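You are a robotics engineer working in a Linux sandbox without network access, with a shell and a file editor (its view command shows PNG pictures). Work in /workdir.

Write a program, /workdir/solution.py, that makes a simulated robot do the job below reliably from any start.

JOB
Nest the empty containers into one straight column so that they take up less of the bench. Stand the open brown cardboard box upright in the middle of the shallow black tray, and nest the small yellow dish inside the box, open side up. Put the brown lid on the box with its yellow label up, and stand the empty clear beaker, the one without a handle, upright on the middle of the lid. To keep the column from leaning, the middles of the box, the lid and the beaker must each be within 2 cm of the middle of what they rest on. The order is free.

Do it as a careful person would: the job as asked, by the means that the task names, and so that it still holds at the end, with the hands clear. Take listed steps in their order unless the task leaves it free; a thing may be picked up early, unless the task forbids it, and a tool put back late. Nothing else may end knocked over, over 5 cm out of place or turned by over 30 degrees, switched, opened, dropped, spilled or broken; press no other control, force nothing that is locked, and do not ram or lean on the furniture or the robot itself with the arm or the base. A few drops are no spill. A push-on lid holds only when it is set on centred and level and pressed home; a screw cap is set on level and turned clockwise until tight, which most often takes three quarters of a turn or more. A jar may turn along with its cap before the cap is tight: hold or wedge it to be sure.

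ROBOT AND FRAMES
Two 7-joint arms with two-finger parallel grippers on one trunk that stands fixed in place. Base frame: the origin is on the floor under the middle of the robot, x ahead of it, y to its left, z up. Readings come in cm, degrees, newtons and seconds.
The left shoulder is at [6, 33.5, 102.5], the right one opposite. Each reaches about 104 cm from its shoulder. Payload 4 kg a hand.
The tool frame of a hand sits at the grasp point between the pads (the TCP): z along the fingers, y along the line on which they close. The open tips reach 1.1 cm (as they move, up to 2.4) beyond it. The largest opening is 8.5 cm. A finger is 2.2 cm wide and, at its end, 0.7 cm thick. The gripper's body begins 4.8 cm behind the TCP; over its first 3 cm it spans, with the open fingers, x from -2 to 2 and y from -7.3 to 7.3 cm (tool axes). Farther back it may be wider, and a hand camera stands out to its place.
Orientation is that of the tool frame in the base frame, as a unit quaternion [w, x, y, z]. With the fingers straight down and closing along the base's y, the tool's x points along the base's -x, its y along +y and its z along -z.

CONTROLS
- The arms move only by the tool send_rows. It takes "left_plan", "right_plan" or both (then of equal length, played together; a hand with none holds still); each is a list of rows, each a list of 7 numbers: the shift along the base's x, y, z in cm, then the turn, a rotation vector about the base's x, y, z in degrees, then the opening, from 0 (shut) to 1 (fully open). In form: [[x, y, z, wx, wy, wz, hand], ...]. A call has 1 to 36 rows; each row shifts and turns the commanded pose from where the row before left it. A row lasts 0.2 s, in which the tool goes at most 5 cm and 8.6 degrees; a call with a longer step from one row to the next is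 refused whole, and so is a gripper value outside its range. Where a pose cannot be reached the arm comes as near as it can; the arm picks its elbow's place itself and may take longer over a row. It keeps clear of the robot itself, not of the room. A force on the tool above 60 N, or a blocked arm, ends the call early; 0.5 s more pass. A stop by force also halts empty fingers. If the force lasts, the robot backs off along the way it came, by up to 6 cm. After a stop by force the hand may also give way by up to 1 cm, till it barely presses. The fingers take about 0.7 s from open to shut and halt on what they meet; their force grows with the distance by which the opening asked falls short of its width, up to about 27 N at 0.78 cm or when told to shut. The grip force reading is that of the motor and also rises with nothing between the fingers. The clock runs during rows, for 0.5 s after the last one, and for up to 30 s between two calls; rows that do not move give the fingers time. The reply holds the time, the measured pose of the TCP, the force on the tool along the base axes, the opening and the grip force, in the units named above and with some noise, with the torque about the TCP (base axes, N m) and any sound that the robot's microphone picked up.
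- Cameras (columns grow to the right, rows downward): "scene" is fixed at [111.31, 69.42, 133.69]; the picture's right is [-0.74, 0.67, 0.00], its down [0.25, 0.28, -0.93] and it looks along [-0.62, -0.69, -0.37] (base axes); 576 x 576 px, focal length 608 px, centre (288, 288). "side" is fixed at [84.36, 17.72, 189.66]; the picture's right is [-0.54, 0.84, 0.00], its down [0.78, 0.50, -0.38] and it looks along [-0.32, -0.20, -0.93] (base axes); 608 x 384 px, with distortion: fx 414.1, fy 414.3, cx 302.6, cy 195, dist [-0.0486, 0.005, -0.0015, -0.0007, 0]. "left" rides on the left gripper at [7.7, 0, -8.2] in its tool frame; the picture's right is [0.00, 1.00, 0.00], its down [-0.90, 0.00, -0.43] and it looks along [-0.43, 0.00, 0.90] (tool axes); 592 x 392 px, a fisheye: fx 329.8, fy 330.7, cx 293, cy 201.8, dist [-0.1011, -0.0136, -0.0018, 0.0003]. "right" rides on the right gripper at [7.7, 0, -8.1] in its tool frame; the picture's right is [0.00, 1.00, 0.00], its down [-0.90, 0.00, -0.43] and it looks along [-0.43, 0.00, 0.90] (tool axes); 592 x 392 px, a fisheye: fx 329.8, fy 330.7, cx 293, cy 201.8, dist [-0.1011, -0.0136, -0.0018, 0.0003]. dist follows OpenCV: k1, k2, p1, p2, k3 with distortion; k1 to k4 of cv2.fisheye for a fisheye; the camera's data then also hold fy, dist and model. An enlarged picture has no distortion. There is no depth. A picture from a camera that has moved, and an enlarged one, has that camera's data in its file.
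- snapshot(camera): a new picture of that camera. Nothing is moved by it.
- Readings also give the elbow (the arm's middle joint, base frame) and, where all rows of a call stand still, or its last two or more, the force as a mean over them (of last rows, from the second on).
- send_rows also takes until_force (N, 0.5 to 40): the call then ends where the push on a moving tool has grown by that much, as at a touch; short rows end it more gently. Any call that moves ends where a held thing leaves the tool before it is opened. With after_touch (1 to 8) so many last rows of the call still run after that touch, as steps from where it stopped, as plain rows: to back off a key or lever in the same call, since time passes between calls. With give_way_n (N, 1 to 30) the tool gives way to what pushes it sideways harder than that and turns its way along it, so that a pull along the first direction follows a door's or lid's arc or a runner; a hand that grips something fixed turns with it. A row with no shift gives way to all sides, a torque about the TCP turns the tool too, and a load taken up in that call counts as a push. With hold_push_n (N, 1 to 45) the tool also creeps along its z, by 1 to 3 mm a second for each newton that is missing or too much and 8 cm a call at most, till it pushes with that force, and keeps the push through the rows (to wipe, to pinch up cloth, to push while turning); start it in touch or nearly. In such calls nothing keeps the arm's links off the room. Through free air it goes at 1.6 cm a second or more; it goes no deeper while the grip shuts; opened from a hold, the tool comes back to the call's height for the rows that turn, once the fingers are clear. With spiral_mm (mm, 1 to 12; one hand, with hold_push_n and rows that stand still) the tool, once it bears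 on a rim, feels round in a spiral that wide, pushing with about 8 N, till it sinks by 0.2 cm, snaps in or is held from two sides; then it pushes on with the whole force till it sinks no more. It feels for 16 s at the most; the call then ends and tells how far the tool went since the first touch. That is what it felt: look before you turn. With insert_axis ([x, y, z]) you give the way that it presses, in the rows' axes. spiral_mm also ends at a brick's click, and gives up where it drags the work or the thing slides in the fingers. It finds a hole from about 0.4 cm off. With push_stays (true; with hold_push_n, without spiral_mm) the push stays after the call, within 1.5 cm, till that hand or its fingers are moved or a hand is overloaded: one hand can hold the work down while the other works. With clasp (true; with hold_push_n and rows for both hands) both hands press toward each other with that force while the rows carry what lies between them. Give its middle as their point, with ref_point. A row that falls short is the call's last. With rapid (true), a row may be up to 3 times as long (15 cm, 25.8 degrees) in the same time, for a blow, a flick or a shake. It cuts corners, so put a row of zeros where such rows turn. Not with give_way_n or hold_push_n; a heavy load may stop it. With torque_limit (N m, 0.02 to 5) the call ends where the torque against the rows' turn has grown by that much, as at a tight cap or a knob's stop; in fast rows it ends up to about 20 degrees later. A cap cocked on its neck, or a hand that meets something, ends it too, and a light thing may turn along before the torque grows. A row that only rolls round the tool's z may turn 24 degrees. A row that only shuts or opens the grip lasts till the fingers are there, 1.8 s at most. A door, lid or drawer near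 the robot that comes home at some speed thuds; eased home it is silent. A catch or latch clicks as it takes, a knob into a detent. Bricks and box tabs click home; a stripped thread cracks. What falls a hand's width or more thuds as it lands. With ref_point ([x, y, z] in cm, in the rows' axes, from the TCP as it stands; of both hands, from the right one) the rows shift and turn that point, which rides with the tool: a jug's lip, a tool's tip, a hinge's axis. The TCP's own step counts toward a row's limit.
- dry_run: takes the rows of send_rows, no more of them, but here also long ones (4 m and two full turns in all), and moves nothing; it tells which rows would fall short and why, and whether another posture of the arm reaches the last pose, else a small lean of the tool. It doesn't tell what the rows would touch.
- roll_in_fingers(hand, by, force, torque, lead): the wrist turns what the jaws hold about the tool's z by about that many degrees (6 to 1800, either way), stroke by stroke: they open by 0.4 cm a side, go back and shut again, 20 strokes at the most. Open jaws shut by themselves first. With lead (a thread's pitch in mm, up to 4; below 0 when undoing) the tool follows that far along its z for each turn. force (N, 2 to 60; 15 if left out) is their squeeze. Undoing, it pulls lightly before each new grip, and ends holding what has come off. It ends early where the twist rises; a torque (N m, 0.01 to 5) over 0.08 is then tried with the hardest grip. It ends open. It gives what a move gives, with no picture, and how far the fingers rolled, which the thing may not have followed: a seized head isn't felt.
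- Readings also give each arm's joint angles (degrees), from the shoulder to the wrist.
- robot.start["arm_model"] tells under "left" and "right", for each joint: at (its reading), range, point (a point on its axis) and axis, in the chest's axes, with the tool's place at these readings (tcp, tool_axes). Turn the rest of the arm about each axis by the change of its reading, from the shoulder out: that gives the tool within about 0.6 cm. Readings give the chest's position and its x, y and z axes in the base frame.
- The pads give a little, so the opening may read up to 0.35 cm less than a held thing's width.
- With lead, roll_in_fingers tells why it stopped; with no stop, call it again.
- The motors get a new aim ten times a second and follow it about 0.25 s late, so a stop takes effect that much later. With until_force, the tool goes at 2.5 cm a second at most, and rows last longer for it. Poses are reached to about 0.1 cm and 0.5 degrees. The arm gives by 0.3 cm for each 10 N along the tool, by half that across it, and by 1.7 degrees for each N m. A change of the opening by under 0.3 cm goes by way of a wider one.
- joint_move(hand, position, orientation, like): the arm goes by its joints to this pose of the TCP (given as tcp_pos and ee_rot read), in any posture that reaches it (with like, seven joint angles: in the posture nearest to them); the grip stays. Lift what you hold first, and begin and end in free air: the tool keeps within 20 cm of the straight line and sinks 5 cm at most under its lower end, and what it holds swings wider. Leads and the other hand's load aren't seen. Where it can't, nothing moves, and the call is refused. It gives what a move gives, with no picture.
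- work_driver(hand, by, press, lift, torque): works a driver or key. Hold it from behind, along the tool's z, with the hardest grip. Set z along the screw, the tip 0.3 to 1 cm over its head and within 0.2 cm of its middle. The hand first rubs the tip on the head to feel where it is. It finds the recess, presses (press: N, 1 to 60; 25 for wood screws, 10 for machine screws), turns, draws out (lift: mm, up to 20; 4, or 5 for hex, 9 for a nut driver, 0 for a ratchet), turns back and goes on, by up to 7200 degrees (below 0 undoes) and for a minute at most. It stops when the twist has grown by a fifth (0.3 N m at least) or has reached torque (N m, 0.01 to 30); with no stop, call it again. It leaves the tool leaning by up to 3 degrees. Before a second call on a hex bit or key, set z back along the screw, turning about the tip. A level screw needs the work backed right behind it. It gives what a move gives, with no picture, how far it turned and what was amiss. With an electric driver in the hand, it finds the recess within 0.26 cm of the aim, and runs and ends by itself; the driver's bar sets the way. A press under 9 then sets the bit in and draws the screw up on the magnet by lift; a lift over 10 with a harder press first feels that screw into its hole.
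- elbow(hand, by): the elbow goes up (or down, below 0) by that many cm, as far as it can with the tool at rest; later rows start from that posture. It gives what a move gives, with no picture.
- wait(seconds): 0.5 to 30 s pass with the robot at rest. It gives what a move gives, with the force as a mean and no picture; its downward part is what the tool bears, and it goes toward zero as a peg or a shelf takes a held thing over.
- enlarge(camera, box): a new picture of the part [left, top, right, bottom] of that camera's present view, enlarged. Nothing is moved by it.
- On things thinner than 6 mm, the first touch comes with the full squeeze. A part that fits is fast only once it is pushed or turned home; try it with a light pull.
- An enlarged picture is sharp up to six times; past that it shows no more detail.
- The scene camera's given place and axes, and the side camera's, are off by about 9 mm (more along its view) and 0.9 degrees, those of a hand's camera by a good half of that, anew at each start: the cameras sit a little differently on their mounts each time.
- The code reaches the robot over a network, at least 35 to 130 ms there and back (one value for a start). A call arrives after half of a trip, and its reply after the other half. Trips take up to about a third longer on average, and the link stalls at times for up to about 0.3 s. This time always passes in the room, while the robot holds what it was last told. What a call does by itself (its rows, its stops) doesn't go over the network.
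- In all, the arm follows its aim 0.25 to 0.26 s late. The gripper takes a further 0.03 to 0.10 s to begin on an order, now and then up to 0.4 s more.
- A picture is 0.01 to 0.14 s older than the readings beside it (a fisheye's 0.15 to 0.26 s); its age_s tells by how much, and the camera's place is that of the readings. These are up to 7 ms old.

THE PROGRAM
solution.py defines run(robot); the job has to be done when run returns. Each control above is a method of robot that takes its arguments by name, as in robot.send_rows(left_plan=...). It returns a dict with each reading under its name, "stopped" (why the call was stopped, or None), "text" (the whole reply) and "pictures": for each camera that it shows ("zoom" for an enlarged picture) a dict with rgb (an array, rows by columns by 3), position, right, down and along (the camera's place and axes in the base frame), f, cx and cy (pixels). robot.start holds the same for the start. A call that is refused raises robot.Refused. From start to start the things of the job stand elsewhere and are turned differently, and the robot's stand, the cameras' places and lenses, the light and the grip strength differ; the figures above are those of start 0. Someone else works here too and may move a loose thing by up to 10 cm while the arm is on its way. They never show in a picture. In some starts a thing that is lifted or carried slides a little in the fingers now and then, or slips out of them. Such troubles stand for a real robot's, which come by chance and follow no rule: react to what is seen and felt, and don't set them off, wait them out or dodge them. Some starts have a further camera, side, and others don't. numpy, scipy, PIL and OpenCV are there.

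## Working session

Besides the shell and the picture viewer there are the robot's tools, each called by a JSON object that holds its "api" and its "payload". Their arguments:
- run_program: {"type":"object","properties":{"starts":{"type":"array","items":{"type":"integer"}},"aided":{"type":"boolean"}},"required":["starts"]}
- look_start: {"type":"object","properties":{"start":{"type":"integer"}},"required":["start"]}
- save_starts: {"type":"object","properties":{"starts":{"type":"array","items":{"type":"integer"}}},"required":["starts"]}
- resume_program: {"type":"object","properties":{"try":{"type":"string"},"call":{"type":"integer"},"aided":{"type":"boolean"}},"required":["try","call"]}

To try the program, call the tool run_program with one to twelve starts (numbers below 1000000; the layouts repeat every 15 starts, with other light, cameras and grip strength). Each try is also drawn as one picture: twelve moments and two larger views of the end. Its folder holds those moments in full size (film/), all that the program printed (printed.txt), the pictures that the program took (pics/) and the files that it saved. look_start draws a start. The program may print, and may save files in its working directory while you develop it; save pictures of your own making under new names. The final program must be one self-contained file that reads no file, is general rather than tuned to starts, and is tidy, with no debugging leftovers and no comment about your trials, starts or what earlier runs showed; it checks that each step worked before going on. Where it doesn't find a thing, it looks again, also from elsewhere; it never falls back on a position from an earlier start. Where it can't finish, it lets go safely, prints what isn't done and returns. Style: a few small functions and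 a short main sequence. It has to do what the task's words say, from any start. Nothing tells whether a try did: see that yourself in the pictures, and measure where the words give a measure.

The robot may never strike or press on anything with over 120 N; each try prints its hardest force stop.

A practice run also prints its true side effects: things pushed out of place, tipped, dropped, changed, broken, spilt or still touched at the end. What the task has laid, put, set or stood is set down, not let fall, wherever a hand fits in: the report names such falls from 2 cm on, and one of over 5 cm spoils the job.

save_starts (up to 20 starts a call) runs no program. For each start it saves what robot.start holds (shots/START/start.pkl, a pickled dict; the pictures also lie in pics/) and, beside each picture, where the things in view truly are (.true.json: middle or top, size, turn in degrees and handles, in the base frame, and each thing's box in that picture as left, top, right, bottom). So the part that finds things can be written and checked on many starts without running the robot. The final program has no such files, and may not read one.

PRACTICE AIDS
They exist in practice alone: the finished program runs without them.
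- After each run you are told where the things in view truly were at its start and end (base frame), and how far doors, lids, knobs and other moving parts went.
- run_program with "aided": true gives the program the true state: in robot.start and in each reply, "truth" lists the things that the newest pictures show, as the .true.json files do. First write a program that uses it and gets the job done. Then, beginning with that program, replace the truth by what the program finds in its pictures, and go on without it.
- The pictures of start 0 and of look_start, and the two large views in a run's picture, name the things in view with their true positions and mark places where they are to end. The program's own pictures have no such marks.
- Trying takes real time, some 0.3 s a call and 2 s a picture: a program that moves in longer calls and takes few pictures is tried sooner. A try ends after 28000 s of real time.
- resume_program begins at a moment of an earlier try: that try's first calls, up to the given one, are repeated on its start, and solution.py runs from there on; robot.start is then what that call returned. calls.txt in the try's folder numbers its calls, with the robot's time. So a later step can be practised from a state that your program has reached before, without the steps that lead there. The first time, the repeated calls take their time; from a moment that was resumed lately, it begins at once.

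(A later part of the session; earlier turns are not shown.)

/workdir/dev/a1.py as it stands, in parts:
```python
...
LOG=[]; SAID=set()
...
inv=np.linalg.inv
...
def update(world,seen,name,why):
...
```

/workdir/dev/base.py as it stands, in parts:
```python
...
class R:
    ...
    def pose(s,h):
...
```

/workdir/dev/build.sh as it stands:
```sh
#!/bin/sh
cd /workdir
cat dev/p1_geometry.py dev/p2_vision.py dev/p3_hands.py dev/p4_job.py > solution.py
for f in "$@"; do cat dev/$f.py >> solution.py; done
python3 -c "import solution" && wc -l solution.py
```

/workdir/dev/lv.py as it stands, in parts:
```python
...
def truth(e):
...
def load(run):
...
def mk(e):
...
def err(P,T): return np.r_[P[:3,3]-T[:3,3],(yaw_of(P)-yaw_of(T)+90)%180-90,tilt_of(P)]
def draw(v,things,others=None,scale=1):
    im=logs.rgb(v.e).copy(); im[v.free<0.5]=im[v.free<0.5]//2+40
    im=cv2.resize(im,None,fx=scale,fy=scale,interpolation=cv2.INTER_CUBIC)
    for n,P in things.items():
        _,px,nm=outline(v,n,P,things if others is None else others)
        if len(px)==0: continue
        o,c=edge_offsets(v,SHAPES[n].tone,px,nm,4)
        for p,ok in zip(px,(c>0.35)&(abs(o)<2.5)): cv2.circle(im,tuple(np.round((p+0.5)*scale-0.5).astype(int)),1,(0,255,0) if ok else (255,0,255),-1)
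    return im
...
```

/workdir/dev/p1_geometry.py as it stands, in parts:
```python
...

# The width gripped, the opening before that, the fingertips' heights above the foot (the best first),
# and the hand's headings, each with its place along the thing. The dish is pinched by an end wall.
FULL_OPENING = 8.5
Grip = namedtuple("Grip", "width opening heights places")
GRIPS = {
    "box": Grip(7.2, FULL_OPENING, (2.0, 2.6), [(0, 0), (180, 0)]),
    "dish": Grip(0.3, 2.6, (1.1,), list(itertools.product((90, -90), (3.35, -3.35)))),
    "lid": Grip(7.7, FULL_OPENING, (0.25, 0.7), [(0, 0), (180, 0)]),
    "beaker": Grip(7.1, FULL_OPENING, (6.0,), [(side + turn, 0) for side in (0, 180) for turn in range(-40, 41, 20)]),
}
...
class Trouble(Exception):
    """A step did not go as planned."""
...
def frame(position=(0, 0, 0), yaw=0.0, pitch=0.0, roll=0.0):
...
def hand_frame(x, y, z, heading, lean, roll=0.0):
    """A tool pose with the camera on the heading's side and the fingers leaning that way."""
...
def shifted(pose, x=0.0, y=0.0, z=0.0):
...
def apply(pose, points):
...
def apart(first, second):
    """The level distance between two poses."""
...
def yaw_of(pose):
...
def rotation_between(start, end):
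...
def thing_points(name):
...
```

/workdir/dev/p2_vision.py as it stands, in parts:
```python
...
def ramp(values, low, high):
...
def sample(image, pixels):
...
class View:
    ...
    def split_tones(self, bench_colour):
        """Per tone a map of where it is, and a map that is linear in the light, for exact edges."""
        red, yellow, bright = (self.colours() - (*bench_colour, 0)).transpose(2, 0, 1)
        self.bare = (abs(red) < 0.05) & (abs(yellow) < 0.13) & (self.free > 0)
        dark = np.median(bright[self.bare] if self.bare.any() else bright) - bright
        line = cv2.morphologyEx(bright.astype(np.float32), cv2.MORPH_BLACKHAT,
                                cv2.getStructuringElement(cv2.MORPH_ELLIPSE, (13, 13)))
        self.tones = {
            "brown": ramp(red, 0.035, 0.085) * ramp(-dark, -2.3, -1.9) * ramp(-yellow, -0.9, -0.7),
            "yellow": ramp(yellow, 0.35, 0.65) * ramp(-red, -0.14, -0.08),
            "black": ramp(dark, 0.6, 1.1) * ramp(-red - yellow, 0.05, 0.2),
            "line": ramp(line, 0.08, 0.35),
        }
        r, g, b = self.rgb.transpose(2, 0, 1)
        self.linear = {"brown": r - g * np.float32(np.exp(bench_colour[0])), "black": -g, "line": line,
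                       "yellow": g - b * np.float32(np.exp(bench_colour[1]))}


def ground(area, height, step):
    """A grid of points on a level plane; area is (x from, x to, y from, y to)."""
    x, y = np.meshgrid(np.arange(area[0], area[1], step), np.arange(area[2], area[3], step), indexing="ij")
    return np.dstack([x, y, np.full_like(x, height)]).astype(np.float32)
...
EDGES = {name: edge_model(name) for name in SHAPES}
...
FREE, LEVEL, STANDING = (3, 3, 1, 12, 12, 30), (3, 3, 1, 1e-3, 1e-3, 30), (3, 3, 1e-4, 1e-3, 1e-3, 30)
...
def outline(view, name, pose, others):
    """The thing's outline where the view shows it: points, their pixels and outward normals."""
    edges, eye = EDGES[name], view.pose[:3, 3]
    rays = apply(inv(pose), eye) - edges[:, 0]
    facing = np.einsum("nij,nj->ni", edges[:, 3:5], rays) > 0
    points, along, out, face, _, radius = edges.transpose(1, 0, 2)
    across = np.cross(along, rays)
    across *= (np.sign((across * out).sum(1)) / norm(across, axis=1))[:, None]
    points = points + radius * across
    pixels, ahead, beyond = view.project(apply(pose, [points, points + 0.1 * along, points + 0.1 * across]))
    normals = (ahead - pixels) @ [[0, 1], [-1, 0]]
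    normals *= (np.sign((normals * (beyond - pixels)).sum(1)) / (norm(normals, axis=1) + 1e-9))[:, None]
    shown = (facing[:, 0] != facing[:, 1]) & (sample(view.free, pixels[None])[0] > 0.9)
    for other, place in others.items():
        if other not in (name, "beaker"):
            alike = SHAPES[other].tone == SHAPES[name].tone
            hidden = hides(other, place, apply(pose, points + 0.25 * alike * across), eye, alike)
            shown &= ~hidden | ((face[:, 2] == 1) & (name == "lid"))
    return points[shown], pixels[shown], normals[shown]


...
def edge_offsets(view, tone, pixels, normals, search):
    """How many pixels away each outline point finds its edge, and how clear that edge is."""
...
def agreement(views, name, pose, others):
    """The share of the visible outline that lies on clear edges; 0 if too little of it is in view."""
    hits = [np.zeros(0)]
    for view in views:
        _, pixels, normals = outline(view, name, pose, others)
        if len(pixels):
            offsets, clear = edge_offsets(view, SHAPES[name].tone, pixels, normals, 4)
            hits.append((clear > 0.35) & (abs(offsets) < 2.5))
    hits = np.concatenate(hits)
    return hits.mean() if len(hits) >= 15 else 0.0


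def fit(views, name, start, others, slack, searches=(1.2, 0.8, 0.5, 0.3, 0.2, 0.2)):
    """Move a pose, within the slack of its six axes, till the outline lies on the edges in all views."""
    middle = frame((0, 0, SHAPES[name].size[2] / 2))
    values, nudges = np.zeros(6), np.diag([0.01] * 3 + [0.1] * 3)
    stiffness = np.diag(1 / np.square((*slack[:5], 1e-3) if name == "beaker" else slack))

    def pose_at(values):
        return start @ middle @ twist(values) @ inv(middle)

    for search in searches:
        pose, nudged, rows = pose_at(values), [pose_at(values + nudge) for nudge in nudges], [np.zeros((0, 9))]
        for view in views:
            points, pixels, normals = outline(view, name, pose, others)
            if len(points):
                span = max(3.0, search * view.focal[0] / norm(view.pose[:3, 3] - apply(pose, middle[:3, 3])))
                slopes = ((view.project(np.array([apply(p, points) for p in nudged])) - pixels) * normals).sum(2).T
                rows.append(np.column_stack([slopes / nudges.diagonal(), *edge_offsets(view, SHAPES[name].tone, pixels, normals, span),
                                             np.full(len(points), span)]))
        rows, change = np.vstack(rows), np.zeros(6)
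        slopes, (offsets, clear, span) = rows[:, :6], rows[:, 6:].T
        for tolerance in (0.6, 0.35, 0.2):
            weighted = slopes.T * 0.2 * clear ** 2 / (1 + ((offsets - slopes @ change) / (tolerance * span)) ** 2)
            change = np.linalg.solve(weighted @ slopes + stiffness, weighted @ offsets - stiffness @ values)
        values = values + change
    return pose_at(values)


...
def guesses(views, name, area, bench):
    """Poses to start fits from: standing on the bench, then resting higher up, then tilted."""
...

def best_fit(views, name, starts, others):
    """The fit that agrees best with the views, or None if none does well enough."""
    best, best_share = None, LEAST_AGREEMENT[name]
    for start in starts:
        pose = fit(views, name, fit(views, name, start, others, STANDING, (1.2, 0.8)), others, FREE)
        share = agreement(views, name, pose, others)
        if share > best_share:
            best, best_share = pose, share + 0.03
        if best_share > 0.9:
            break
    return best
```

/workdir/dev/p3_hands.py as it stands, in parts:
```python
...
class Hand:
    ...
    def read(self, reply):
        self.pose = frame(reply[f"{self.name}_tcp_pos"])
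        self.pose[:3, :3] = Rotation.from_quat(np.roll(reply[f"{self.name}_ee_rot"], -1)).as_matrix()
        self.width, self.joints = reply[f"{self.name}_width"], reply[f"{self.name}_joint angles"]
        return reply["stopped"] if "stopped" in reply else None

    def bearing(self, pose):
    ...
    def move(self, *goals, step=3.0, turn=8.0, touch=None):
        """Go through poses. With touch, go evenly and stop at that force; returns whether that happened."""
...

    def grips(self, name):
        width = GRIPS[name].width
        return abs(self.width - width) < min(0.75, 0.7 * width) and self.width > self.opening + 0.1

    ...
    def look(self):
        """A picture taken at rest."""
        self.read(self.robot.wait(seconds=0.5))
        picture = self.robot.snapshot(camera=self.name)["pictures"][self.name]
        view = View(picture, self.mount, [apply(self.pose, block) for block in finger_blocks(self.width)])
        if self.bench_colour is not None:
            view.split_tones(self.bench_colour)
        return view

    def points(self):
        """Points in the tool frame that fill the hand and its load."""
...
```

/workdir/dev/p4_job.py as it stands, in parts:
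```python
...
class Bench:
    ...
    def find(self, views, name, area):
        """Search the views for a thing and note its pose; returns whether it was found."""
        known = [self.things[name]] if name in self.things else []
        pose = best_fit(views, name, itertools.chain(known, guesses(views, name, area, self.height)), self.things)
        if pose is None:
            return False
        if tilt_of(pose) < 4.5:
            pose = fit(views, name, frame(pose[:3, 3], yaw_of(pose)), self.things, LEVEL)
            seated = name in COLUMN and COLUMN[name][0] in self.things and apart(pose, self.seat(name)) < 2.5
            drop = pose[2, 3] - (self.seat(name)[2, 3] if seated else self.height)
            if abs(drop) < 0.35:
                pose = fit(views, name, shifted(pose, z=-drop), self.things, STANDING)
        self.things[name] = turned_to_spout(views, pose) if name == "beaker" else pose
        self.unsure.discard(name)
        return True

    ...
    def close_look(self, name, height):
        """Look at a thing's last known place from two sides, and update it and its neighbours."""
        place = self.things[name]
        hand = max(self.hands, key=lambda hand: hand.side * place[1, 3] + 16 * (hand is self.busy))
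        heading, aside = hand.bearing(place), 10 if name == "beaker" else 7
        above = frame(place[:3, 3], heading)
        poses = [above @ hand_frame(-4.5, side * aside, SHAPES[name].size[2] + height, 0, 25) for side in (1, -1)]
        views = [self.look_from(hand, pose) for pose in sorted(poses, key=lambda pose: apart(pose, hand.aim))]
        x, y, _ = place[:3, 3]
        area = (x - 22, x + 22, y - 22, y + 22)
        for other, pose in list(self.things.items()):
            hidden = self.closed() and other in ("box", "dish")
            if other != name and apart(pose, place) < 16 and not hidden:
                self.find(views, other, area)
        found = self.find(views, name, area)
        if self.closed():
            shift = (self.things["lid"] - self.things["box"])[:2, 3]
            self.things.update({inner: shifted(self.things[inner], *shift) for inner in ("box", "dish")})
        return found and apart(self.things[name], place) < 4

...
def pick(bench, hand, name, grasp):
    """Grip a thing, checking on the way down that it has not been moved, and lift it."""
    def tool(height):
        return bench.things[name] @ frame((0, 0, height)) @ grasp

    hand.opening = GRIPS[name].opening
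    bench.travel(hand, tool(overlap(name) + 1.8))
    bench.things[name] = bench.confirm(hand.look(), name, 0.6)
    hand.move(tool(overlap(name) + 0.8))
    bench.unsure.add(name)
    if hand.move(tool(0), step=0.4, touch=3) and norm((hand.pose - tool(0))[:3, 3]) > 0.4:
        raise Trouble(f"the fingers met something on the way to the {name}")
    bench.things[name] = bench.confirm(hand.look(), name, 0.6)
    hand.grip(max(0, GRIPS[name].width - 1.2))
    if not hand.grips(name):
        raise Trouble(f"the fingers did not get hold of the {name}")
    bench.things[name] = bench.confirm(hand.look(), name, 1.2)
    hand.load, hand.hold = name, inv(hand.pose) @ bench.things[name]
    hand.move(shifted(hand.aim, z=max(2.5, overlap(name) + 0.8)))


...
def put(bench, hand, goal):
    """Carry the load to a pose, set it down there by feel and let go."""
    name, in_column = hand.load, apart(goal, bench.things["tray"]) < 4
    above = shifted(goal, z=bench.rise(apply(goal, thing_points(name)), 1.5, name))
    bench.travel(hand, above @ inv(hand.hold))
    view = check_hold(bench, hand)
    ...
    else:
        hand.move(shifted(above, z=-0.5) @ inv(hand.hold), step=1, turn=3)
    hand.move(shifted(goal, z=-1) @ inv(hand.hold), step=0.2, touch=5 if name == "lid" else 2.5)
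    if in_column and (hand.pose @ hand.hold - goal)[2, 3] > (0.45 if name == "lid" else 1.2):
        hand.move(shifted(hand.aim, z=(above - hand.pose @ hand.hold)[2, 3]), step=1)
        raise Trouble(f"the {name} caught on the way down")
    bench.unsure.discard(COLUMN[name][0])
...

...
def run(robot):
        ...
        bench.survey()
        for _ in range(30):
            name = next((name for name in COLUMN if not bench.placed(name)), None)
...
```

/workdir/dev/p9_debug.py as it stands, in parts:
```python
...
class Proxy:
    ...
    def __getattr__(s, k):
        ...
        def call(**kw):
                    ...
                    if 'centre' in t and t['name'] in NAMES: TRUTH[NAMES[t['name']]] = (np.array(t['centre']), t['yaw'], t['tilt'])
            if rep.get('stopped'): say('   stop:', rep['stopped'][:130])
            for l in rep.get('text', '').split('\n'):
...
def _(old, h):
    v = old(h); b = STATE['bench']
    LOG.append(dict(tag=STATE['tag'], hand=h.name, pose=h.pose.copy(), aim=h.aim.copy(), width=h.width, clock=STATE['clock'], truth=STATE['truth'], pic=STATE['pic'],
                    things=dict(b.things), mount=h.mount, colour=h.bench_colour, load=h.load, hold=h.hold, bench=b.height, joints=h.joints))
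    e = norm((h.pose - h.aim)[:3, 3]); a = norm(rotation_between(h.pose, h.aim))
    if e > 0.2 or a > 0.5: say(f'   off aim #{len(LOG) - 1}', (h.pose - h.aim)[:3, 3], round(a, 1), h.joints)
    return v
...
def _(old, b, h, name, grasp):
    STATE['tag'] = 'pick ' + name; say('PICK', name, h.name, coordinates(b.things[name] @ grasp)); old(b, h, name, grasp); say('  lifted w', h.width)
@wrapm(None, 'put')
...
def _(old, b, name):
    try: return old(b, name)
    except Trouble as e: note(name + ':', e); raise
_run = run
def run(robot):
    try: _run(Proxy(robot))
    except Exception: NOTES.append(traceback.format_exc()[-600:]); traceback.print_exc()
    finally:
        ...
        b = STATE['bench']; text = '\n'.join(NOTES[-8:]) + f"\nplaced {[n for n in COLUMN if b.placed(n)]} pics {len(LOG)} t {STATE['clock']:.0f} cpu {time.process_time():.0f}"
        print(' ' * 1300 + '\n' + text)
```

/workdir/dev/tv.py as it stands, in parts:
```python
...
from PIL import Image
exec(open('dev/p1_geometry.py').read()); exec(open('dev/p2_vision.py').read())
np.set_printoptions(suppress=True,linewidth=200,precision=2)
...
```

```bash
cd /workdir; python3 - <<'EOF'
def sub(f,pairs):
    s=open(f).read()
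    for a,b in pairs:
        assert s.count(a)==1,(f,a,s.count(a)); s=s.replace(a,b)
    open(f,'w').write(s)
open('dev/ed.py','w').write('''def sub(f,*pairs):
    f='/workdir/dev/'+f+'.py'; s=open(f).read()
    for a,b in zip(pairs[::2],pairs[1::2]):
        assert s.count(a)==1,(f,a,s.count(a)); s=s.replace(a,b)
    open(f,'w').write(s)
''')
sub('dev/p2_vision.py',[('''                       "yellow": g - b * np.float32(np.exp(bench_colour[1]))}
''','''                       "yellow": g - b * np.float32(np.exp(bench_colour[1]))}
        for tone in ("brown", "yellow"):
            brightest = np.maximum(cv2.dilate(self.linear[tone], np.ones((9, 9))), 1)
            self.tones[tone + " rim"] = self.tones[tone] * ramp(self.linear[tone] / brightest, 0.45, 0.85)
            self.linear[tone + " rim"] = self.linear[tone]
'''),
('''    """The thing's outline where the view shows it: points, their pixels and outward normals."""
    edges, eye = EDGES[name], view.pose[:3, 3]
''','''    """The thing's outline where the view shows it: points, their pixels, outward normals and the tone to look for.

    Down in another container a thing's walls lie in deep shade, so there its rim counts as its outline.
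    """
    edges, eye, tone = EDGES[name], view.pose[:3, 3], SHAPES[name].tone
    base = others.get(COLUMN[name][0]) if name in ("box", "dish") else None
    sunk = base is not None and apart(pose, base) < 3 and pose[2, 3] < base[2, 3] + 1.5
'''),
('''    shown = (facing[:, 0] != facing[:, 1]) & (sample(view.free, pixels[None])[0] > 0.9)
''','''    shown = (edges[:, 4, 2] == 1 if sunk else facing[:, 0] != facing[:, 1]) & (sample(view.free, pixels[None])[0] > 0.9)
'''),
('''            alike = SHAPES[other].tone == SHAPES[name].tone
''','''            alike = SHAPES[other].tone == tone
'''),
('''    return points[shown], pixels[shown], normals[shown]
''','''    return points[shown], pixels[shown], normals[shown], tone + " rim" * int(sunk)
'''),
('''        _, pixels, normals = outline(view, name, pose, others)
        if len(pixels):
            offsets, clear = edge_offsets(view, SHAPES[name].tone, pixels, normals, 4)''','''        _, pixels, normals, tone = outline(view, name, pose, others)
        if len(pixels):
            offsets, clear = edge_offsets(view, tone, pixels, normals, 4)'''),
('''            points, pixels, normals = outline(view, name, pose, others)
''','''            points, pixels, normals, tone = outline(view, name, pose, others)
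'''),
('''*edge_offsets(view, SHAPES[name].tone, pixels, normals, span),''','''*edge_offsets(view, tone, pixels, normals, span),'''),
('''def best_fit(views, name, starts, others):''','''def best_fit(views, name, starts, others, bench):'''),
('''        if share > best_share:
''','''        if share > best_share and apply(pose, thing_points(name))[:, 2].min() > bench - 0.6:
'''),
])
sub('dev/lv.py',[("_,px,nm=outline(","_,px,nm,tone=outline("),("edge_offsets(v,SHAPES[n].tone,","edge_offsets(v,tone,")])
EOF
cat > dev/t_sunk.py <<'EOF'
exec(open('dev/lv.py').read().split("if __name__")[0])
L=load('runs/008_start0')
for i in (20,28,34,40):
    V=[mk(L[i]),mk(L[i+1])]; T=truth(L[i]); T.update(truth(L[i+1]))
    for n in ('box','dish'):
        if n in T and apart(T[n],T['tray'])<3:
            P=best_fit(V,n,[shifted(T[n],0.4,-0.3,0.2)],T,86)
            if P is None: print(i,n,'none'); continue
            Q=fit(V,n,frame(P[:3,3],yaw_of(P)),T,LEVEL); S=fit(V,n,shifted(Q,z=T[n][2,3]-Q[2,3]),T,STANDING)
            print(i,n,err(P,T[n]),err(Q,T[n]),err(S,T[n]),'%.2f'%agreement(V,n,S,T))
EOF
python3 dev/t_sunk.py;  python3 dev/lv.py truth runs/008_start0 21 28 29
```

```text
20 box [ 0.07 -0.03  0.11  0.55  0.53] [ 0.05 -0.01  0.11  0.59  0.  ] [ 0.07 -0.    0.    0.69  0.  ] 0.80
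28 box [0.   0.04 0.12 0.27 0.72] [0.04 0.04 0.1  0.31 0.  ] [0.08 0.03 0.   0.34 0.  ] 0.83
28 dish [-0.08  0.01  0.06 -0.23  0.55] [-0.08  0.03  0.06 -0.19  0.  ] [-0.08  0.02  0.   -0.11  0.  ] 1.00
34 box [-0.01  0.01  0.11  0.4   0.28] [-0.01  0.    0.1   0.39  0.  ] [ 0.02 -0.01  0.    0.37  0.  ] 0.82
34 dish [-0.12 -0.05  0.08  0.14  0.75] [-0.11 -0.03  0.08  0.01  0.  ] [-0.12 -0.03  0.    0.2   0.  ] 1.00
40 box [-0.09 -0.02  0.14  0.32  0.68] [-0.06 -0.04  0.11  0.34  0.  ] [-0.02 -0.04  0.    0.36  0.  ] 0.86
40 dish [-0.05  0.04  0.07  0.27  0.7 ] [-0.05  0.06  0.08  0.33  0.  ] [-0.06  0.05  0.    0.01  0.  ] 1.00
```

View /workdir/pics/a.jpg

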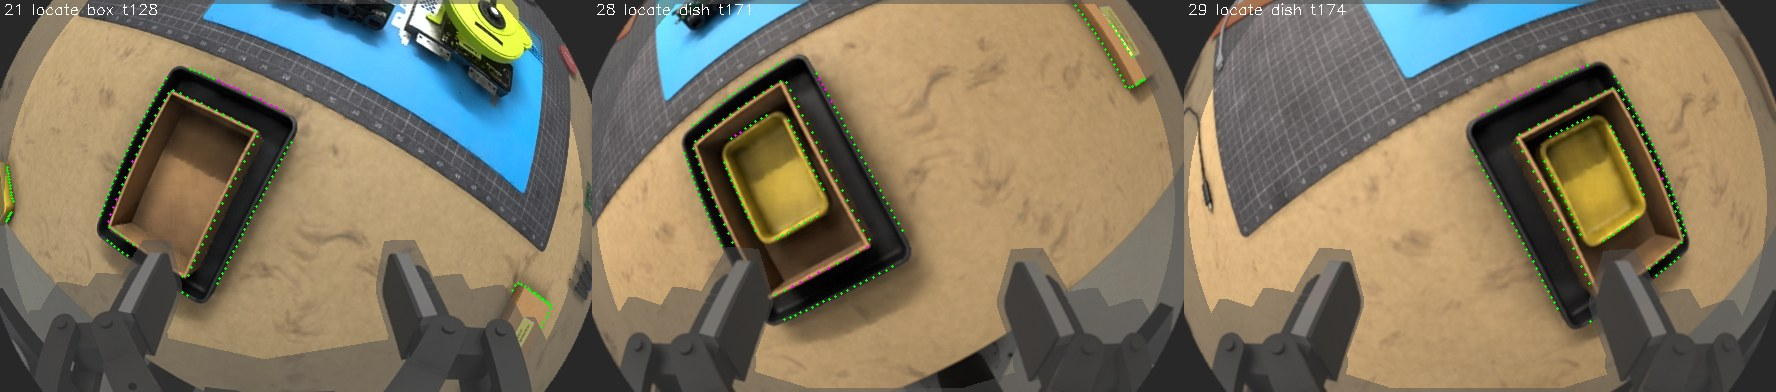

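```bash
cd /workdir; cat > /tmp/e.py <<'EOF'
exec(open('/workdir/dev/ed.py').read())
sub('p1_geometry','''# The width gripped, the opening before that, the fingertips' heights above the foot (the best first),
# and the hand's headings, each with its place along the thing. The dish is pinched by an end wall.
''','''# The width gripped, the opening before that, the squeeze in newtons (the open box crushes easily), the
# fingertips' heights above the foot (the best first), and the hand's headings, each with its place along
# the thing. The dish is pinched by an end wall, since the fingers would jam in the box beside it.
''','"width opening heights places"','"width opening force heights places"',
'7.2, FULL_OPENING, ','7.2, FULL_OPENING, 4.5, ','0.3, 2.6, ','0.3, 2.6, 0, ','7.7, FULL_OPENING, ','7.7, FULL_OPENING, 13, ','7.1, FULL_OPENING, ','7.1, FULL_OPENING, 13, ')
sub('p3_hands','''        self.width, self.joints = reply[f"{self.name}_width"], reply[f"{self.name}_joint angles"]
        return reply["stopped"] if "stopped" in reply else None
''','''        self.width, self.force, self.joints = (reply[f"{self.name}_{key}"] for key in ("width", "gripper_force", "joint angles"))
        return reply.get("stopped")
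''','''    def grips(self, name):''','''    def squeeze(self, name):
        """Shut the fingers bit by bit till they hold a thing just firmly enough."""
        grip = GRIPS[name]
        for short in np.arange(0.3 + grip.force / 100, 1.3, 0.12):
            self.grip(max(0, grip.width - short))
            if self.force >= grip.force:
                break
        if not self.grips(name):
            raise Trouble(f"the fingers did not get hold of the {name}")

    def grips(self, name):''','''        self.read(self.robot.wait(seconds=0.5))
''','''        self.read(self.robot.wait(seconds=0.5))
        self.aim = self.pose
''')
sub('p4_job','''    hand.grip(max(0, GRIPS[name].width - 1.2))
    if not hand.grips(name):
        raise Trouble(f"the fingers did not get hold of the {name}")
''','''    hand.squeeze(name)
''','self.things, self.height)), self.things)' if False else 'guesses(views, name, area, self.height)), self.things)','guesses(views, name, area, self.height)), self.things, self.height)',
'hand_frame(-4.5, side','hand_frame(-6.5, side',
'''    hand.move(shifted(goal, z=-1) @ inv(hand.hold), step=0.2, touch=5 if name == "lid" else 2.5)
    if in_column and (hand.pose @ hand.hold - goal)[2, 3] > (0.45 if name == "lid" else 1.2):
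''','''    touched = hand.move(shifted(goal, z=-1.8) @ inv(hand.hold), step=0.2, touch=5 if name == "lid" else 2.5)
    if not touched or in_column and (hand.pose @ hand.hold - goal)[2, 3] > (0.45 if name == "lid" else 1.2):
''','''f"the {name} caught on the way down"''','''f"the {name} did not come to rest at the right height"''','range(30)','range(24)')
sub('p9_debug','''    v = old(h); b = STATE['bench']
''','''    aim = h.aim; v = old(h); b = STATE['bench']
''','aim=h.aim.copy()','aim=aim',"""e = norm((h.pose - h.aim)[:3, 3]); a = norm(rotation_between(h.pose, h.aim))""","""e = norm((h.pose - aim)[:3, 3]); a = norm(rotation_between(h.pose, aim))""",
"""    if e > 0.2 or a > 0.5: say(f'   off aim #{len(LOG) - 1}', (h.pose - h.aim)[:3, 3]""","""    if e > 0.4 or a > 1: say(f'   off aim #{len(LOG) - 1}', (h.pose - aim)[:3, 3]""",
"say('  lifted w', h.width)","say('  lifted w', h.width, round(h.opening, 2), h.force)",
"""            if rep.get('stopped'): say('   stop:', rep['stopped'][:130])""","""            if rep.get('stopped'): say('   stop:', rep['stopped'].split(';')[0].replace('the force on the tool changed by as much as was asked', 'touch')[:130])""",
"""    try: return old(b, name)
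""","""    if len(LOG) > 110: raise KeyboardInterrupt
    try: return old(b, name)
""","except Exception: NOTES","except BaseException: NOTES","print(' ' * 1300 + '\\n' + text)","print(text + '\\n' + '.' * 0)")
EOF
python3 /tmp/e.py; dev/build.sh p9_debug
```

```text
1080 solution.py
```

{"api": "run_program", "payload": {"starts": [5,9], "aided": true}}

```text
start 5: the program ran to its end; ended at 691 s after 471 calls; force stops 0; side effects: none; picture: runs/010_start5/film.png
truly, at the start (base frame, cm): repair job box middle [67.1, -15.3, 87.9], turned 0.0 degrees; antistatic tray top [67.0, 0.0, 86.3], turned 0.0 degrees; scrap dish middle [69.0, 33.1, 87.1], turned 121.0 degrees; repair job box top [67.1, -15.3, 86.2], turned 0.0 degrees; job box lid middle [67.0, -35.0, 86.8], turned 0.0 degrees; lab beaker middle [72.5, 22.9, 90.7], turned 102.0 degrees; antistatic tray middle [67.0, 0.0, 87.1], turned 0.0 degrees; job label middle [67.0, -35.0, 87.6], turned 0.0 degrees
truly, at the end (base frame, cm): repair job box middle [65.8, -0.2, 88.3], turned 0.0 degrees; antistatic tray top [67.3, -0.1, 86.3], turned 0.0 degrees; scrap dish middle [65.2, -0.2, 87.7], turned -2.0 degrees; repair job box top [65.8, -0.2, 86.6], turned 0.0 degrees; job box lid middle [58.0, 20.0, 86.8], turned 0.0 degrees; lab beaker middle [72.5, 22.9, 90.7], turned 102.0 degrees; job label middle [58.0, 20.0, 87.6], turned 0.0 degrees; antistatic tray middle [67.3, -0.1, 87.1], turned 0.0 degrees; supply lead plug middle [83.8, 30.0, 86.3], turned -90.0 degrees; fine screwdriver middle [77.1, -47.6, 86.5], turned 92.0 degrees; fine screwdriver middle [78.8, -48.0, 86.5], turned 90.0 degrees; fine screwdriver middle [80.5, -48.4, 86.5], turned 88.0 degrees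; four-port controller board middle [87.6, -2.4, 88.2], turned -90.0 degrees; solder reel middle [84.2, -50.5, 87.3], turned -90.0 degrees; green test board middle [88.5, -43.5, 86.5], turned -86.0 degrees; supply lead middle [91.6, 39.9, 86.3]
truly, parts that move: fan push switch slides from 0 (shut) to 3 (open) mm: -0 at the start, -0 to -0 on the way, -0 at the end; reset lever turns from 0 (shut) to 22 (open) degrees: -0 at the start, -0 to -0 on the way, -0 at the end; disc hub turns from 0 (shut) to 360 (open) degrees: -0 at the start, -0 to -0 on the way, -0 at the end; lens sled slides from 0 (shut) to 11 (open) mm: 0 at the start, 0 to 0 on the way, 0 at the end; fan rotor turns from 0 (shut) to 360 (open) degrees: 0 at the start, 0 to 0 on the way, 0 at the end
.41 0.   0.  ] agr 1.00 104 shift 0.04
t659   confirm #113 lid [ 0.1  -0.02  0.05  0.43  0.    0.  ] agr 1.00 75 shift 0.04
t662   confirm #114 lid [ 0.11 -0.06  0.05  0.4   0.    0.  ] agr 1.00 71 shift 0.07
t663   lifted w 7.72 7.27 16.2
t663 PUT lid [66.56  0.09 90.69 -0.23 20.17  0.06]
t663   travel lid direct cost [43.3  0. ]
t668   hold #115 lid was [ 0.04  0.    0.03 -0.18  0.02  0.  ] now [ 0.09  0.    0.02 -0.14  0.56  0.  ] agr 1.00 w 7.72
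t668   confirm #115 tray [-0.13 -0.07  0.05  0.44  0.    0.  ] agr 0.61 31 shift 0.21
t676    stop: stopped in row 27 (left hand): touch
t678    stop: stopped in row 4 (left hand): touch
t679 lid: the lid did not come to rest at the right height
Trying again: the lid did not come to rest at the right height
t680   hold #116 lid was [ 0.16 -0.05  0.02 -0.05  2.25  2.  ] now [ 0.13 -0.06  0.01 -0.01  2.4   2.  ] agr 1.00 w 7.72
t680 PUT lid [57.69 20.04 87.91 -0.28 20.02  0.44]
t680 aside lid
t680   travel lid direct cost [50.3  0. ]
t685   hold #117 lid was [ 0.09 -0.07  0.05  0.03  0.3   1.  ] now [ 0.05 -0.01  0.03 -0.04  0.39  1.  ] agr 1.00 w 7.72
t689    stop: stopped in row 8 (left hand): touch
t689   release lid off goal [ 0.06 -0.05 -0.02] w 7.72
Traceback (most recent call last):
  File "solution.py", line 1075, in run
    try: _run(Proxy(robot))
         ~~~~^^^^^^^^^^^^^^
  File "solution.py", line 977, in run
    advance(bench, name)
    ~~~~~~~^^^^^^^^^^^^^
  File "solution.py", line 1018, in <lambda>
    new = lambda *a, **k: g(old, *a, **k)
                          ~^^^^^^^^^^^^^^
  File "solution.py", line 1070, in _
    if len(LOG) > 110: raise KeyboardInterrupt
                       ^^^^^^^^^^^^^^^^^^^^^^^
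KeyboardInterrupt
t538 aside lid
t588 lid: the lid did not come to rest at the right height
t589 aside lid
t634 lid: the lid did not come to rest at the right height
t635 aside lid
t679 lid: the lid did not come to rest at the right height
t680 aside lid
Traceback (most recent call last):
  File "solution.py", line 1075, in run
    try: _run(Proxy(robot))
         ~~~~^^^^^^^^^^^^^^
  File "solution.py", line 977, in run
    advance(bench, name)
    ~~~~~~~^^^^^^^^^^^^^
  File "solution.py", line 1018, in <lambda>
    new = lambda *a, **k: g(old, *a, **k)
                          ~^^^^^^^^^^^^^^
  File "solution.py", line 1070, in _
    if len(LOG) > 110: raise KeyboardInterrupt
                       ^^^^^^^^^^^^^^^^^^^^^^^
KeyboardInterrupt

placed ['box', 'dish'] pics 118 t 691 cpu 41

start 9: the program ran to its end; ended at 600 s after 420 calls; force stops 0; side effects: none; picture: runs/010_start9/film.png
truly, at the start (base frame, cm): repair job box middle [69.3, -30.8, 87.9], turned 0.0 degrees; antistatic tray top [67.0, -5.0, 86.3], turned 0.0 degrees; scrap dish middle [56.2, 14.3, 87.1], turned 128.0 degrees; repair job box top [69.3, -30.8, 86.2], turned 0.0 degrees; job box lid middle [67.0, -40.0, 86.8], turned 0.0 degrees; lab beaker middle [71.7, 15.3, 90.7], turned 41.0 degrees; job label middle [67.0, -40.0, 87.6], turned 0.0 degrees; antistatic tray middle [67.0, -5.0, 87.1], turned 0.0 degrees
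truly, at the end (base frame, cm): repair job box middle [67.0, -4.7, 88.3], turned 0.0 degrees; antistatic tray top [67.0, -5.0, 86.3], turned 0.0 degrees; scrap dish middle [67.7, -4.5, 87.7], turned 1.0 degrees; repair job box top [67.0, -4.7, 86.6], turned 0.0 degrees; job box lid middle [67.0, -4.8, 89.6], turned 0.0 degrees; lab beaker middle [66.9, -4.7, 95.2], turned -3.0 degrees; job label middle [67.0, -4.8, 90.4], turned 0.0 degrees; antistatic tray middle [67.0, -5.0, 87.1], turned 0.0 degrees; reset lever middle [87.0, -2.1, 89.4], turned to -0.0 degrees (shut 0.0, open 22.0); four-port controller board middle [87.6, -7.4, 88.2], turned -90.0 degrees; fan push switch middle [93.0, -4.1, 90.3], slid to -0.0 (shut 0.0, open 0.3); card adapter middle [89.2, -20.4, 90.9], turned -88.0 degrees; printed fan bracket middle [95.0, -5.1, 89.0], turned -94.0 degrees; card loader board middle [89.0, -21.3, 88.2], turned -88.0 degrees; disc hub middle [92.0, -20.3, 91.9], turned to -0.0 degrees (shut 0.0, open 360.0); silicone soldering mat middle [91.4, -14.7, 86.4], turned -89.0 degrees
truly, parts that move: disc hub turns from 0 (shut) to 360 (open) degrees: -0 at the start, -0 to -0 on the way, -0 at the end; fan push switch slides from 0 (shut) to 3 (open) mm: -0 at the start, -0 to -0 on the way, -0 at the end; reset lever turns from 0 (shut) to 22 (open) degrees: -0 at the start, -0 to -0 on the way, -0 at the end; lens sled slides from 0 (shut) to 11 (open) mm: 0 at the start, 0 to 0 on the way, 0 at the end; fan rotor turns from 0 (shut) to 360 (open) degrees: 0 at the start, 0 to 0 on the way, 0 at the end
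aker direct cost [49.6  0. ]
t552   hold #106 beaker was [ 0.11 -0.04  0.01 -4.29  0.18  0.  ] now [ 0.11 -0.01 -0.   -4.29  0.32  0.  ] agr 1.00 w 6.81
t555    stop: stopped in row 7 (left hand): touch
t555   release beaker off goal [0.04 0.1  0.03] w 6.81
t565   find #108 lid [0.02 0.07 0.   0.48 0.   0.  ] agr 0.96 
t565   find #108 tray [-0.01  0.02  0.    0.03  0.    0.  ] agr 0.83 
t574   find #110 beaker [0.12 0.03 0.05 1.31 0.   0.  ] agr 0.93 
t574 PICK beaker left [67.15 14.13 93.93  6.31 25.   -0.  ]
t578   confirm #111 beaker [0.11 0.02 0.05 1.31 0.   0.  ] agr 0.93 60 shift 0.01
t583   confirm #112 beaker [0.12 0.   0.05 1.31 0.   0.  ] agr 1.00 29 shift 0.02
t588   confirm #113 beaker [ 0.12  0.05 -0.05  1.31  0.    0.  ] agr 1.00 17 shift 0.05
t589   lifted w 7.06 6.43 12.9
t589 PUT beaker [66.99 -4.72 98.33  0.17 25.09 -0.04]
t589   travel beaker direct cost [32.2  0. ]
t594   hold #114 beaker was [ 0.22 -0.02  0.03  3.64  0.2   0.  ] now [ 0.16 -0.01  0.01  3.64  0.19  0.  ] agr 0.94 w 7.01
t594   confirm #114 tray [-0.06  0.1   0.   -1.28  0.    0.  ] agr 0.57 90 shift 0.09
t597    stop: stopped in row 8 (left hand): touch
t597   release beaker off goal [ 0.   -0.01  0.06] w 7.01
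Traceback (most recent call last):
  File "solution.py", line 1075, in run
    try: _run(Proxy(robot))
         ~~~~^^^^^^^^^^^^^^
  File "solution.py", line 977, in run
    advance(bench, name)
    ~~~~~~~^^^^^^^^^^^^^
  File "solution.py", line 1018, in <lambda>
    new = lambda *a, **k: g(old, *a, **k)
                          ~^^^^^^^^^^^^^^
  File "solution.py", line 1070, in _
    if len(LOG) > 110: raise KeyboardInterrupt
                       ^^^^^^^^^^^^^^^^^^^^^^^
KeyboardInterrupt
t418 beaker: the beaker slipped out of the fingers
t450 beaker: the tray is not where it was
t451 aside beaker
t497 beaker: the tray is not where it was
t498 aside beaker
t545 beaker: the tray is not where it was
t547 aside beaker
Traceback (most recent call last):
  File "solution.py", line 1075, in run
    try: _run(Proxy(robot))
         ~~~~^^^^^^^^^^^^^^
  File "solution.py", line 977, in run
    advance(bench, name)
    ~~~~~~~^^^^^^^^^^^^^
  File "solution.py", line 1018, in <lambda>
    new = lambda *a, **k: g(old, *a, **k)
                          ~^^^^^^^^^^^^^^
  File "solution.py", line 1070, in _
    if len(LOG) > 110: raise KeyboardInterrupt
                       ^^^^^^^^^^^^^^^^^^^^^^^
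KeyboardInterrupt

placed ['box', 'dish', 'lid'] pics 115 t 600 cpu 60
```

```bash
cd /workdir; sed -n '9,75p' runs/010_start5/printed.txt | cut -c1-150 | sed 's/  */ /g'; echo; grep -n "lid\|beaker\|tray" runs/010_start9/printed.txt | sed -n '8,62p' | cut -d: -f2- | cut -c1-150 | sed 's/  */ /g'
```

```text
t91 find #15 tray [ 0.01 -0.03 0.05 -0.01 0. 0. ] agr 0.97 
t91 find #15 box [ 0.03 -0. 0.05 -0.14 0. 0. ] agr 0.99 
t91 PICK box right [ 66.85 -15.3 89.91 -0.14 20. -0. ]
t94 confirm #16 box [ 0.07 -0.04 0.05 0.15 0. 0. ] agr 0.98 60 shift 0.05
t98 confirm #17 box [ 0.05 -0.01 0.05 0.1 0. 0. ] agr 1.00 38 shift 0.03
t101 confirm #18 box [ 0.06 -0.01 0.05 0.02 0. 0. ] agr 1.00 26 shift 0.01
t102 lifted w 7.09 6.86 9.5
t102 PUT box [66.77 -0.04 90.3 0.11 20.04 -0.14]
t102 travel box direct cost [27.7 0. ]
t106 hold #19 box was [ 0.05 -0.02 0.04 0.02 0. 0. ] now [ 0.11 -0. -0.09 0.21 0.61 0. ] agr 0.96 w 7.09
t106 confirm #19 tray [-0.11 0.03 0.05 -0.25 0. 0. ] agr 0.74 43 shift 0.13
t112 stop: stopped in row 19 (right hand): touch
t112 release box off goal [ 0.01 -0.03 -0.11] w 7.09
t121 find #21 tray [ 0.03 -0. 0.05 -0.04 0. 0. ] agr 0.96 
t121 find #21 box [ 0.15 -0.06 -0.15 -0.73 4.72 0. ] agr 0.74 
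t132 find #23 beaker [0.05 0.2 0.1 0. 0. 0. ] agr 0.91 
t132 find #23 dish [ 0.09 -0.02 0.05 0.34 0. 0. ] agr 1.00 
t132 PICK dish left [66.58 35.47 89.87 31.34 25. -0. ]
t135 confirm #24 dish [0.09 0.01 0.05 0.41 0. 0. ] agr 1.00 37 shift 0.03
t139 confirm #25 dish [ 0.09 -0.01 0.05 0.42 0. 0. ] agr 1.00 37 shift 0.01
t142 confirm #26 dish [ 0.04 0.03 0.05 -0.21 0. 0. ] agr 1.00 25 shift 0.08
t143 lifted w 0.28 0 28.4
t143 PUT dish [ 69.49 0.77 90.46 -92.74 23.08 4.73]
t143 travel dish direct cost [157.5 1. ]
t152 hold #27 dish was [-0.04 -0.07 0.08 0.39 4.54 5. ] now [0.06 0.04 0.06 0.4 4.92 5. ] agr 1.00 w 0.28
t152 confirm #27 tray [ 0.05 -0.01 0.05 -0.05 0. 0. ] agr 0.89 64 shift 0.02
t159 stop: stopped in row 25 (left hand): touch
t159 release dish off goal [ 0.1 -0.02 0.28] w 0.31
t170 find #29 tray [ 0.03 -0.01 0.05 0.09 0. 0. ] agr 0.88 
t170 find #29 box [-0.05 0.15 0.05 -0.17 0. 0. ] agr 0.75 
t170 find #29 dish [ 0.12 -0.03 0.05 0.39 0. 0. ] agr 1.00 
t181 find #31 lid [ 0.04 -0.01 0.05 0.04 0. 0. ] agr 1.00 
t181 PICK lid right [ 66.73 -35.01 88. 0.04 20. -0. ]
t184 confirm #32 lid [ 0.07 -0.02 0.05 0.04 0. 0. ] agr 1.00 104 shift 0.03
t189 confirm #33 lid [ 0.07 -0.02 0.05 0.03 0. 0. ] agr 1.00 77 shift 0.01
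t191 confirm #34 lid [ 0.07 -0.04 0.05 0.13 0. 0. ] agr 1.00 71 shift 0.02
t192 lifted w 7.75 7.27 15.9
t192 PUT lid [66.5 0.08 90.81 -0.15 20.04 -0.14]
t192 travel lid direct cost [48.8 0. ]
t199 hold #35 lid was [ 0.12 -0.03 -0.01 0.13 0. 0. ] now [ 0.1 -0.02 0.08 0.1 0.11 0. ] agr 1.00 w 7.75
t199 confirm #35 tray [-0.14 -0.01 0.05 -0.22 0. 0. ] agr 1.00 19 shift 0.18
t207 stop: stopped in row 27 (right hand): touch
t209 stop: stopped in row 5 (right hand): touch
t210 lid: the lid did not come to rest at the right height
Trying again: the lid did not come to rest at the right height
t211 hold #36 lid was [ 0.03 -0.03 0.07 -0.25 1.76 2. ] now [ 0.05 -0.02 0.03 -0.08 1.81 2. ] agr 1.00 w 7.75
t211 PUT lid [ 57.65 -24.98 87.96 -0.05 19.92 -0.41]
t211 aside lid
t211 travel lid direct cost [47.4 0. ]
t217 hold #37 lid was [ 0.11 0. 0.04 -0.32 0.17 0. ] now [ 0.1 -0.03 0.06 -0.46 0.12 0. ] agr 1.00 w 7.75
t220 stop: stopped in row 8 (right hand): touch
t220 release lid off goal [ 0. -0.06 0.05] w 7.75
t229 find #39 lid [ 0.07 -0.04 0.05 -0.08 0. 0. ] agr 1.00 
t229 PICK lid right [ 57.66 -25.04 88. -0.08 20. -0. ]
t232 confirm #40 lid [ 0.07 -0.05 0.05 0.03 0. 0. ] agr 1.00 104 shift 0.01
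t236 confirm #41 lid [ 0.1 -0.05 0.05 -0.03 0. 0. ] agr 1.00 76 shift 0.03
t238 confirm #42 lid [0.09 0.03 0.05 0.15 0. 0. ] agr 1.00 71 shift 0.08
t240 lifted w 7.72 7.27 17.1
t240 PUT lid [66.58 0.08 90.73 -0.16 19.92 -0.26]
t240 travel lid direct cost [43.5 0. ]
t245 hold #43 lid was [ 0.07 -0.02 0.04 0.06 0.26 0. ] now [ 0.09 -0.01 0.08 -0.03 0.28 0. ] agr 1.00 w 7.72
t245 confirm #43 tray [-0.08 -0.01 0.05 -0. 0. 0. ] agr 1.00 19 shift 0.11
t253 stop: stopped in row 24 (right hand): touch
t255 stop: stopped in row 7 (right hand): touch
t257 lid: the lid did not come to rest at the right height
Trying again: the lid did not come to rest at the right height
t258 hold #44 lid was [ 0.15 -0.07 -0.01 -0.3 2.34 8. ] now [ 0.13 -0.06 0.09 -0.38 6.25 8. ] agr 1.00 w 7.72

t180 find #33 tray [-0.02 0.04 0. -0.03 0. 0. ] agr 0.98 
t187 find #35 tray [-0.02 0.05 0. 0.03 0. 0. ] agr 0.99 
t195 find #37 tray [-0.03 0.01 0. 0.02 0. 0. ] agr 0.97 
t202 find #39 tray [-0.01 0.05 0. 0. 0. 0. ] agr 0.97 
t225 confirm #43 tray [-0.03 0.02 0. -0.04 0. 0. ] agr 1.00 47 shift 0.04
t243 find #45 tray [-0.07 0.03 0. -0.06 0. 0. ] agr 0.97 
t252 find #47 lid [-0.05 0.05 0. -0. 0. 0. ] agr 1.00 
t252 PICK lid right [ 66.64 -39.95 87.96 -0. 20. 0. ]
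t255 confirm #48 lid [-0.04 0.02 0. 0.07 0. 0. ] agr 1.00 104 shift 0.03
t259 confirm #49 lid [-0.06 -0.01 0. 0.01 0. 0. ] agr 1.00 78 shift 0.03
t264 confirm #50 lid [-0.06 -0. 0. 0.23 0. 0. ] agr 1.00 73 shift 0.09
t265 PUT lid [66.77 -4.8 90.81 0.77 20.15 0.06]
t265 travel lid direct cost [48. 0.]
t272 hold #51 lid was [-0.08 0.05 -0.1 -0.32 0.14 0. ] now [-0.04 0.05 0.02 -0.34 0.06 0. ] agr 1.00 w 7.72
t272 confirm #51 tray [-0.21 0.04 0. -0.41 0. 0. ] agr 0.84 19 shift 0.15
t284 release lid off goal [-0.07 0.03 0.08] w 7.72
t292 find #53 tray [-0.03 0.03 0. -0.02 0. 0. ] agr 0.98 
t292 find #53 lid [-0.07 -0. 0. 0.45 0. 0. ] agr 0.95 
t300 find #55 beaker [ 33.48 -36.65 0.12 85.12 6.99 0. ] agr 0.88 MOVED 19.6
t305 find #57 beaker [ 36.6 -51.35 0.05 -17. 0. 0. ] agr 0.80 MOVED 14.6
t313 find #59 beaker NOT FOUND
t389 find #73 beaker [0.07 0.13 0.05 1. 0. 0. ] agr 0.80 MOVED 63.1
t401 find #75 beaker [0.09 0.13 0.05 1. 0. 0. ] agr 0.93 
t401 PICK beaker left [71.82 15.43 93.93 2. 25. -0. ]
t405 confirm #76 beaker [0.06 0.1 0.05 1. 0. 0. ] agr 0.92 60 shift 0.05
t410 confirm #77 beaker [0.06 0.1 0.05 1. 0. 0. ] agr 1.00 28 shift 0.00
t416 confirm #78 beaker [0.06 0.09 0.05 1. 0. 0. ] agr 0.94 17 shift 0.01
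t418 beaker: the beaker slipped out of the fingers
Trying again: the beaker slipped out of the fingers
t418 release beaker off goal [ 4.67 20.37 1.44] w 6.35
t428 find #80 beaker [ 0.09 0.18 0.05 -1. 0. 0. ] agr 0.95 MOVED 0.8
t428 PICK beaker left [72.22 16.28 93.93 -4. 25. 0. ]
t431 confirm #81 beaker [ 0.04 0.16 0.05 -1. 0. 0. ] agr 0.93 60 shift 0.06
t436 confirm #82 beaker [ 0.02 0.17 0.05 -1. 0. 0. ] agr 1.00 28 shift 0.02
t444 confirm #83 beaker [ 0.03 0.17 0.05 -1. 0. 0. ] agr 1.00 16 shift 0.01
t445 PUT beaker [67.13 -4.71 98.36 0.44 25.07 0.07]
t445 travel beaker direct cost [35.5 0. ]
t450 hold #84 beaker was [ 0.05 0.12 0. -0.85 0.34 0. ] now [ 0.07 0.14 -0.03 -0.85 0.55 0. ] agr 0.94 w 6.94
t450 confirm #84 tray [-0.18 0.11 0. -0.97 0. 0. ] agr 0.47 90 shift 0.17
t450 beaker: the tray is not where it was
Trying again: the tray is not where it was
t451 hold #85 beaker was [ 0.07 0.14 -0.04 -0.85 0.55 0. ] now [ 0.07 0.13 -0.06 -0.85 0.61 0. ] agr 1.00 w 6.94
t451 PUT beaker [ 67.03 13.93 93.96 -40.1 25.37 0.28]
t451 aside beaker
t451 travel beaker direct cost [53.7 0. ]
t456 hold #86 beaker was [ 0.18 0.06 -0.01 -0.67 0.29 0. ] now [ 0.13 0.06 -0.03 -0.68 0.37 0. ] agr 1.00 w 6.94
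t459 release beaker off goal [ 0.05 0.07 -0.07] w 6.94
t468 find #88 lid [-0.07 -0.02 0. 0.18 0. 0. ] agr 0.98 
t468 find #88 tray [-0.01 0.02 0. 0.01 0. 0. ] agr 0.85 
t476 find #90 beaker [0.2 0.06 0.05 4.78 0. 0. ] agr 0.96 
t476 PICK beaker left [67.13 14.07 93.93 5.78 25. -0. ]
t480 confirm #91 beaker [0.18 0.03 0.05 4.78 0. 0. ] agr 0.93 60 shift 0.04
t485 confirm #92 beaker [0.19 0.03 0.05 4.78 0. 0. ] agr 1.00 29 shift 0.00
t491 confirm #93 beaker [0.08 0.04 0.05 5.78 0. 0. ] agr 1.00 18 shift 0.01
t493 PUT beaker [67.04 -4.76 98.43 -0.14 25.19 -0.28]
```

```bash
cd /workdir; sed -n '3,32p' runs/010_start9/printed.txt | cut -c1-150 | sed 's/  */ /g'; python3 dev/lv.py truth runs/010_start5 20 21 28 29 35 115 runs/010_start9 84 54 57
```

```text
t74 find #13 tray [-0.02 0.05 0. -0.03 0. 0. ] agr 1.00 
t74 find #13 lid [-0.04 0.05 0. -0. 0. 0. ] agr 0.87 
t74 find #13 box [-0.02 0.05 0. 0.27 0. 0. ] agr 0.96 
t74 find #13 dish [0.02 0.05 0. 0.18 0. 0. ] agr 1.00 
t74 find #13 beaker [ 16.66 -30.68 5.17 -47.46 25.12 0. ] agr 1.00 
t74 free spots 88
t93 find #15 lid [-0.04 0.03 0. -0.08 0. 0. ] agr 0.99 
t93 find #15 box [-0.05 0.02 0. 0.02 0. 0. ] agr 1.00 
t93 PICK box right [ 68.97 -30.78 89.87 0.02 20. 0. ]
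t96 confirm #16 box [ 2.25 -8.38 0. 3.02 0. 0. ] agr 0.00 60 shift 0.00
t96 box: the box is not where it was
Trying again: the box is not where it was
t105 find #18 lid [-0.06 0.05 0. 0.25 0. 0. ] agr 1.00 
t105 find #18 box [-0.03 0.01 0. -0.34 0. 0. ] agr 1.00 MOVED 8.7
t110 find #20 box [-0.03 0.01 0. -0.22 0. 0. ] agr 1.00 
t110 PICK box right [ 66.69 -22.37 89.87 -3.22 20. 0. ]
t114 confirm #21 box [-0.01 0.02 0. -0.13 0. 0. ] agr 1.00 60 shift 0.02
t118 confirm #22 box [-0.02 0. 0. -0.18 0. 0. ] agr 1.00 37 shift 0.02
t120 confirm #23 box [ 0. -0.02 0. -0.13 0. 0. ] agr 1.00 28 shift 0.08
t122 lifted w 7.12 6.86 6.0
t122 PUT box [66.81 -4.98 90.18 0. 19.82 -0.27]
t122 travel box direct cost [29.4 0. ]
t126 hold #24 box was [ 0.01 -0.02 -0. -0.21 0.13 0. ] now [ 0.03 -0. -0.1 -0.1 0.3 0. ] agr 1.00 w 7.12
t126 confirm #24 tray [-0.24 0.05 0. -0.37 0. 0. ] agr 0.84 19 shift 0.22
t132 stop: stopped in row 18 (right hand): touch
t132 release box off goal [ 0.1 0.08 -0.09] w 7.12
t140 find #26 tray [-0.05 0.05 0. -0.04 0. 0. ] agr 0.96 
t140 find #26 box [-0.17 0.17 0. 0.35 0. 0. ] agr 0.53 
t152 find #28 dish [-0.01 0.03 0. 0.27 0. 0. ] agr 1.00 
t152 PICK dish left [57.7 11.25 89.82 38.27 20. 0. ]
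```

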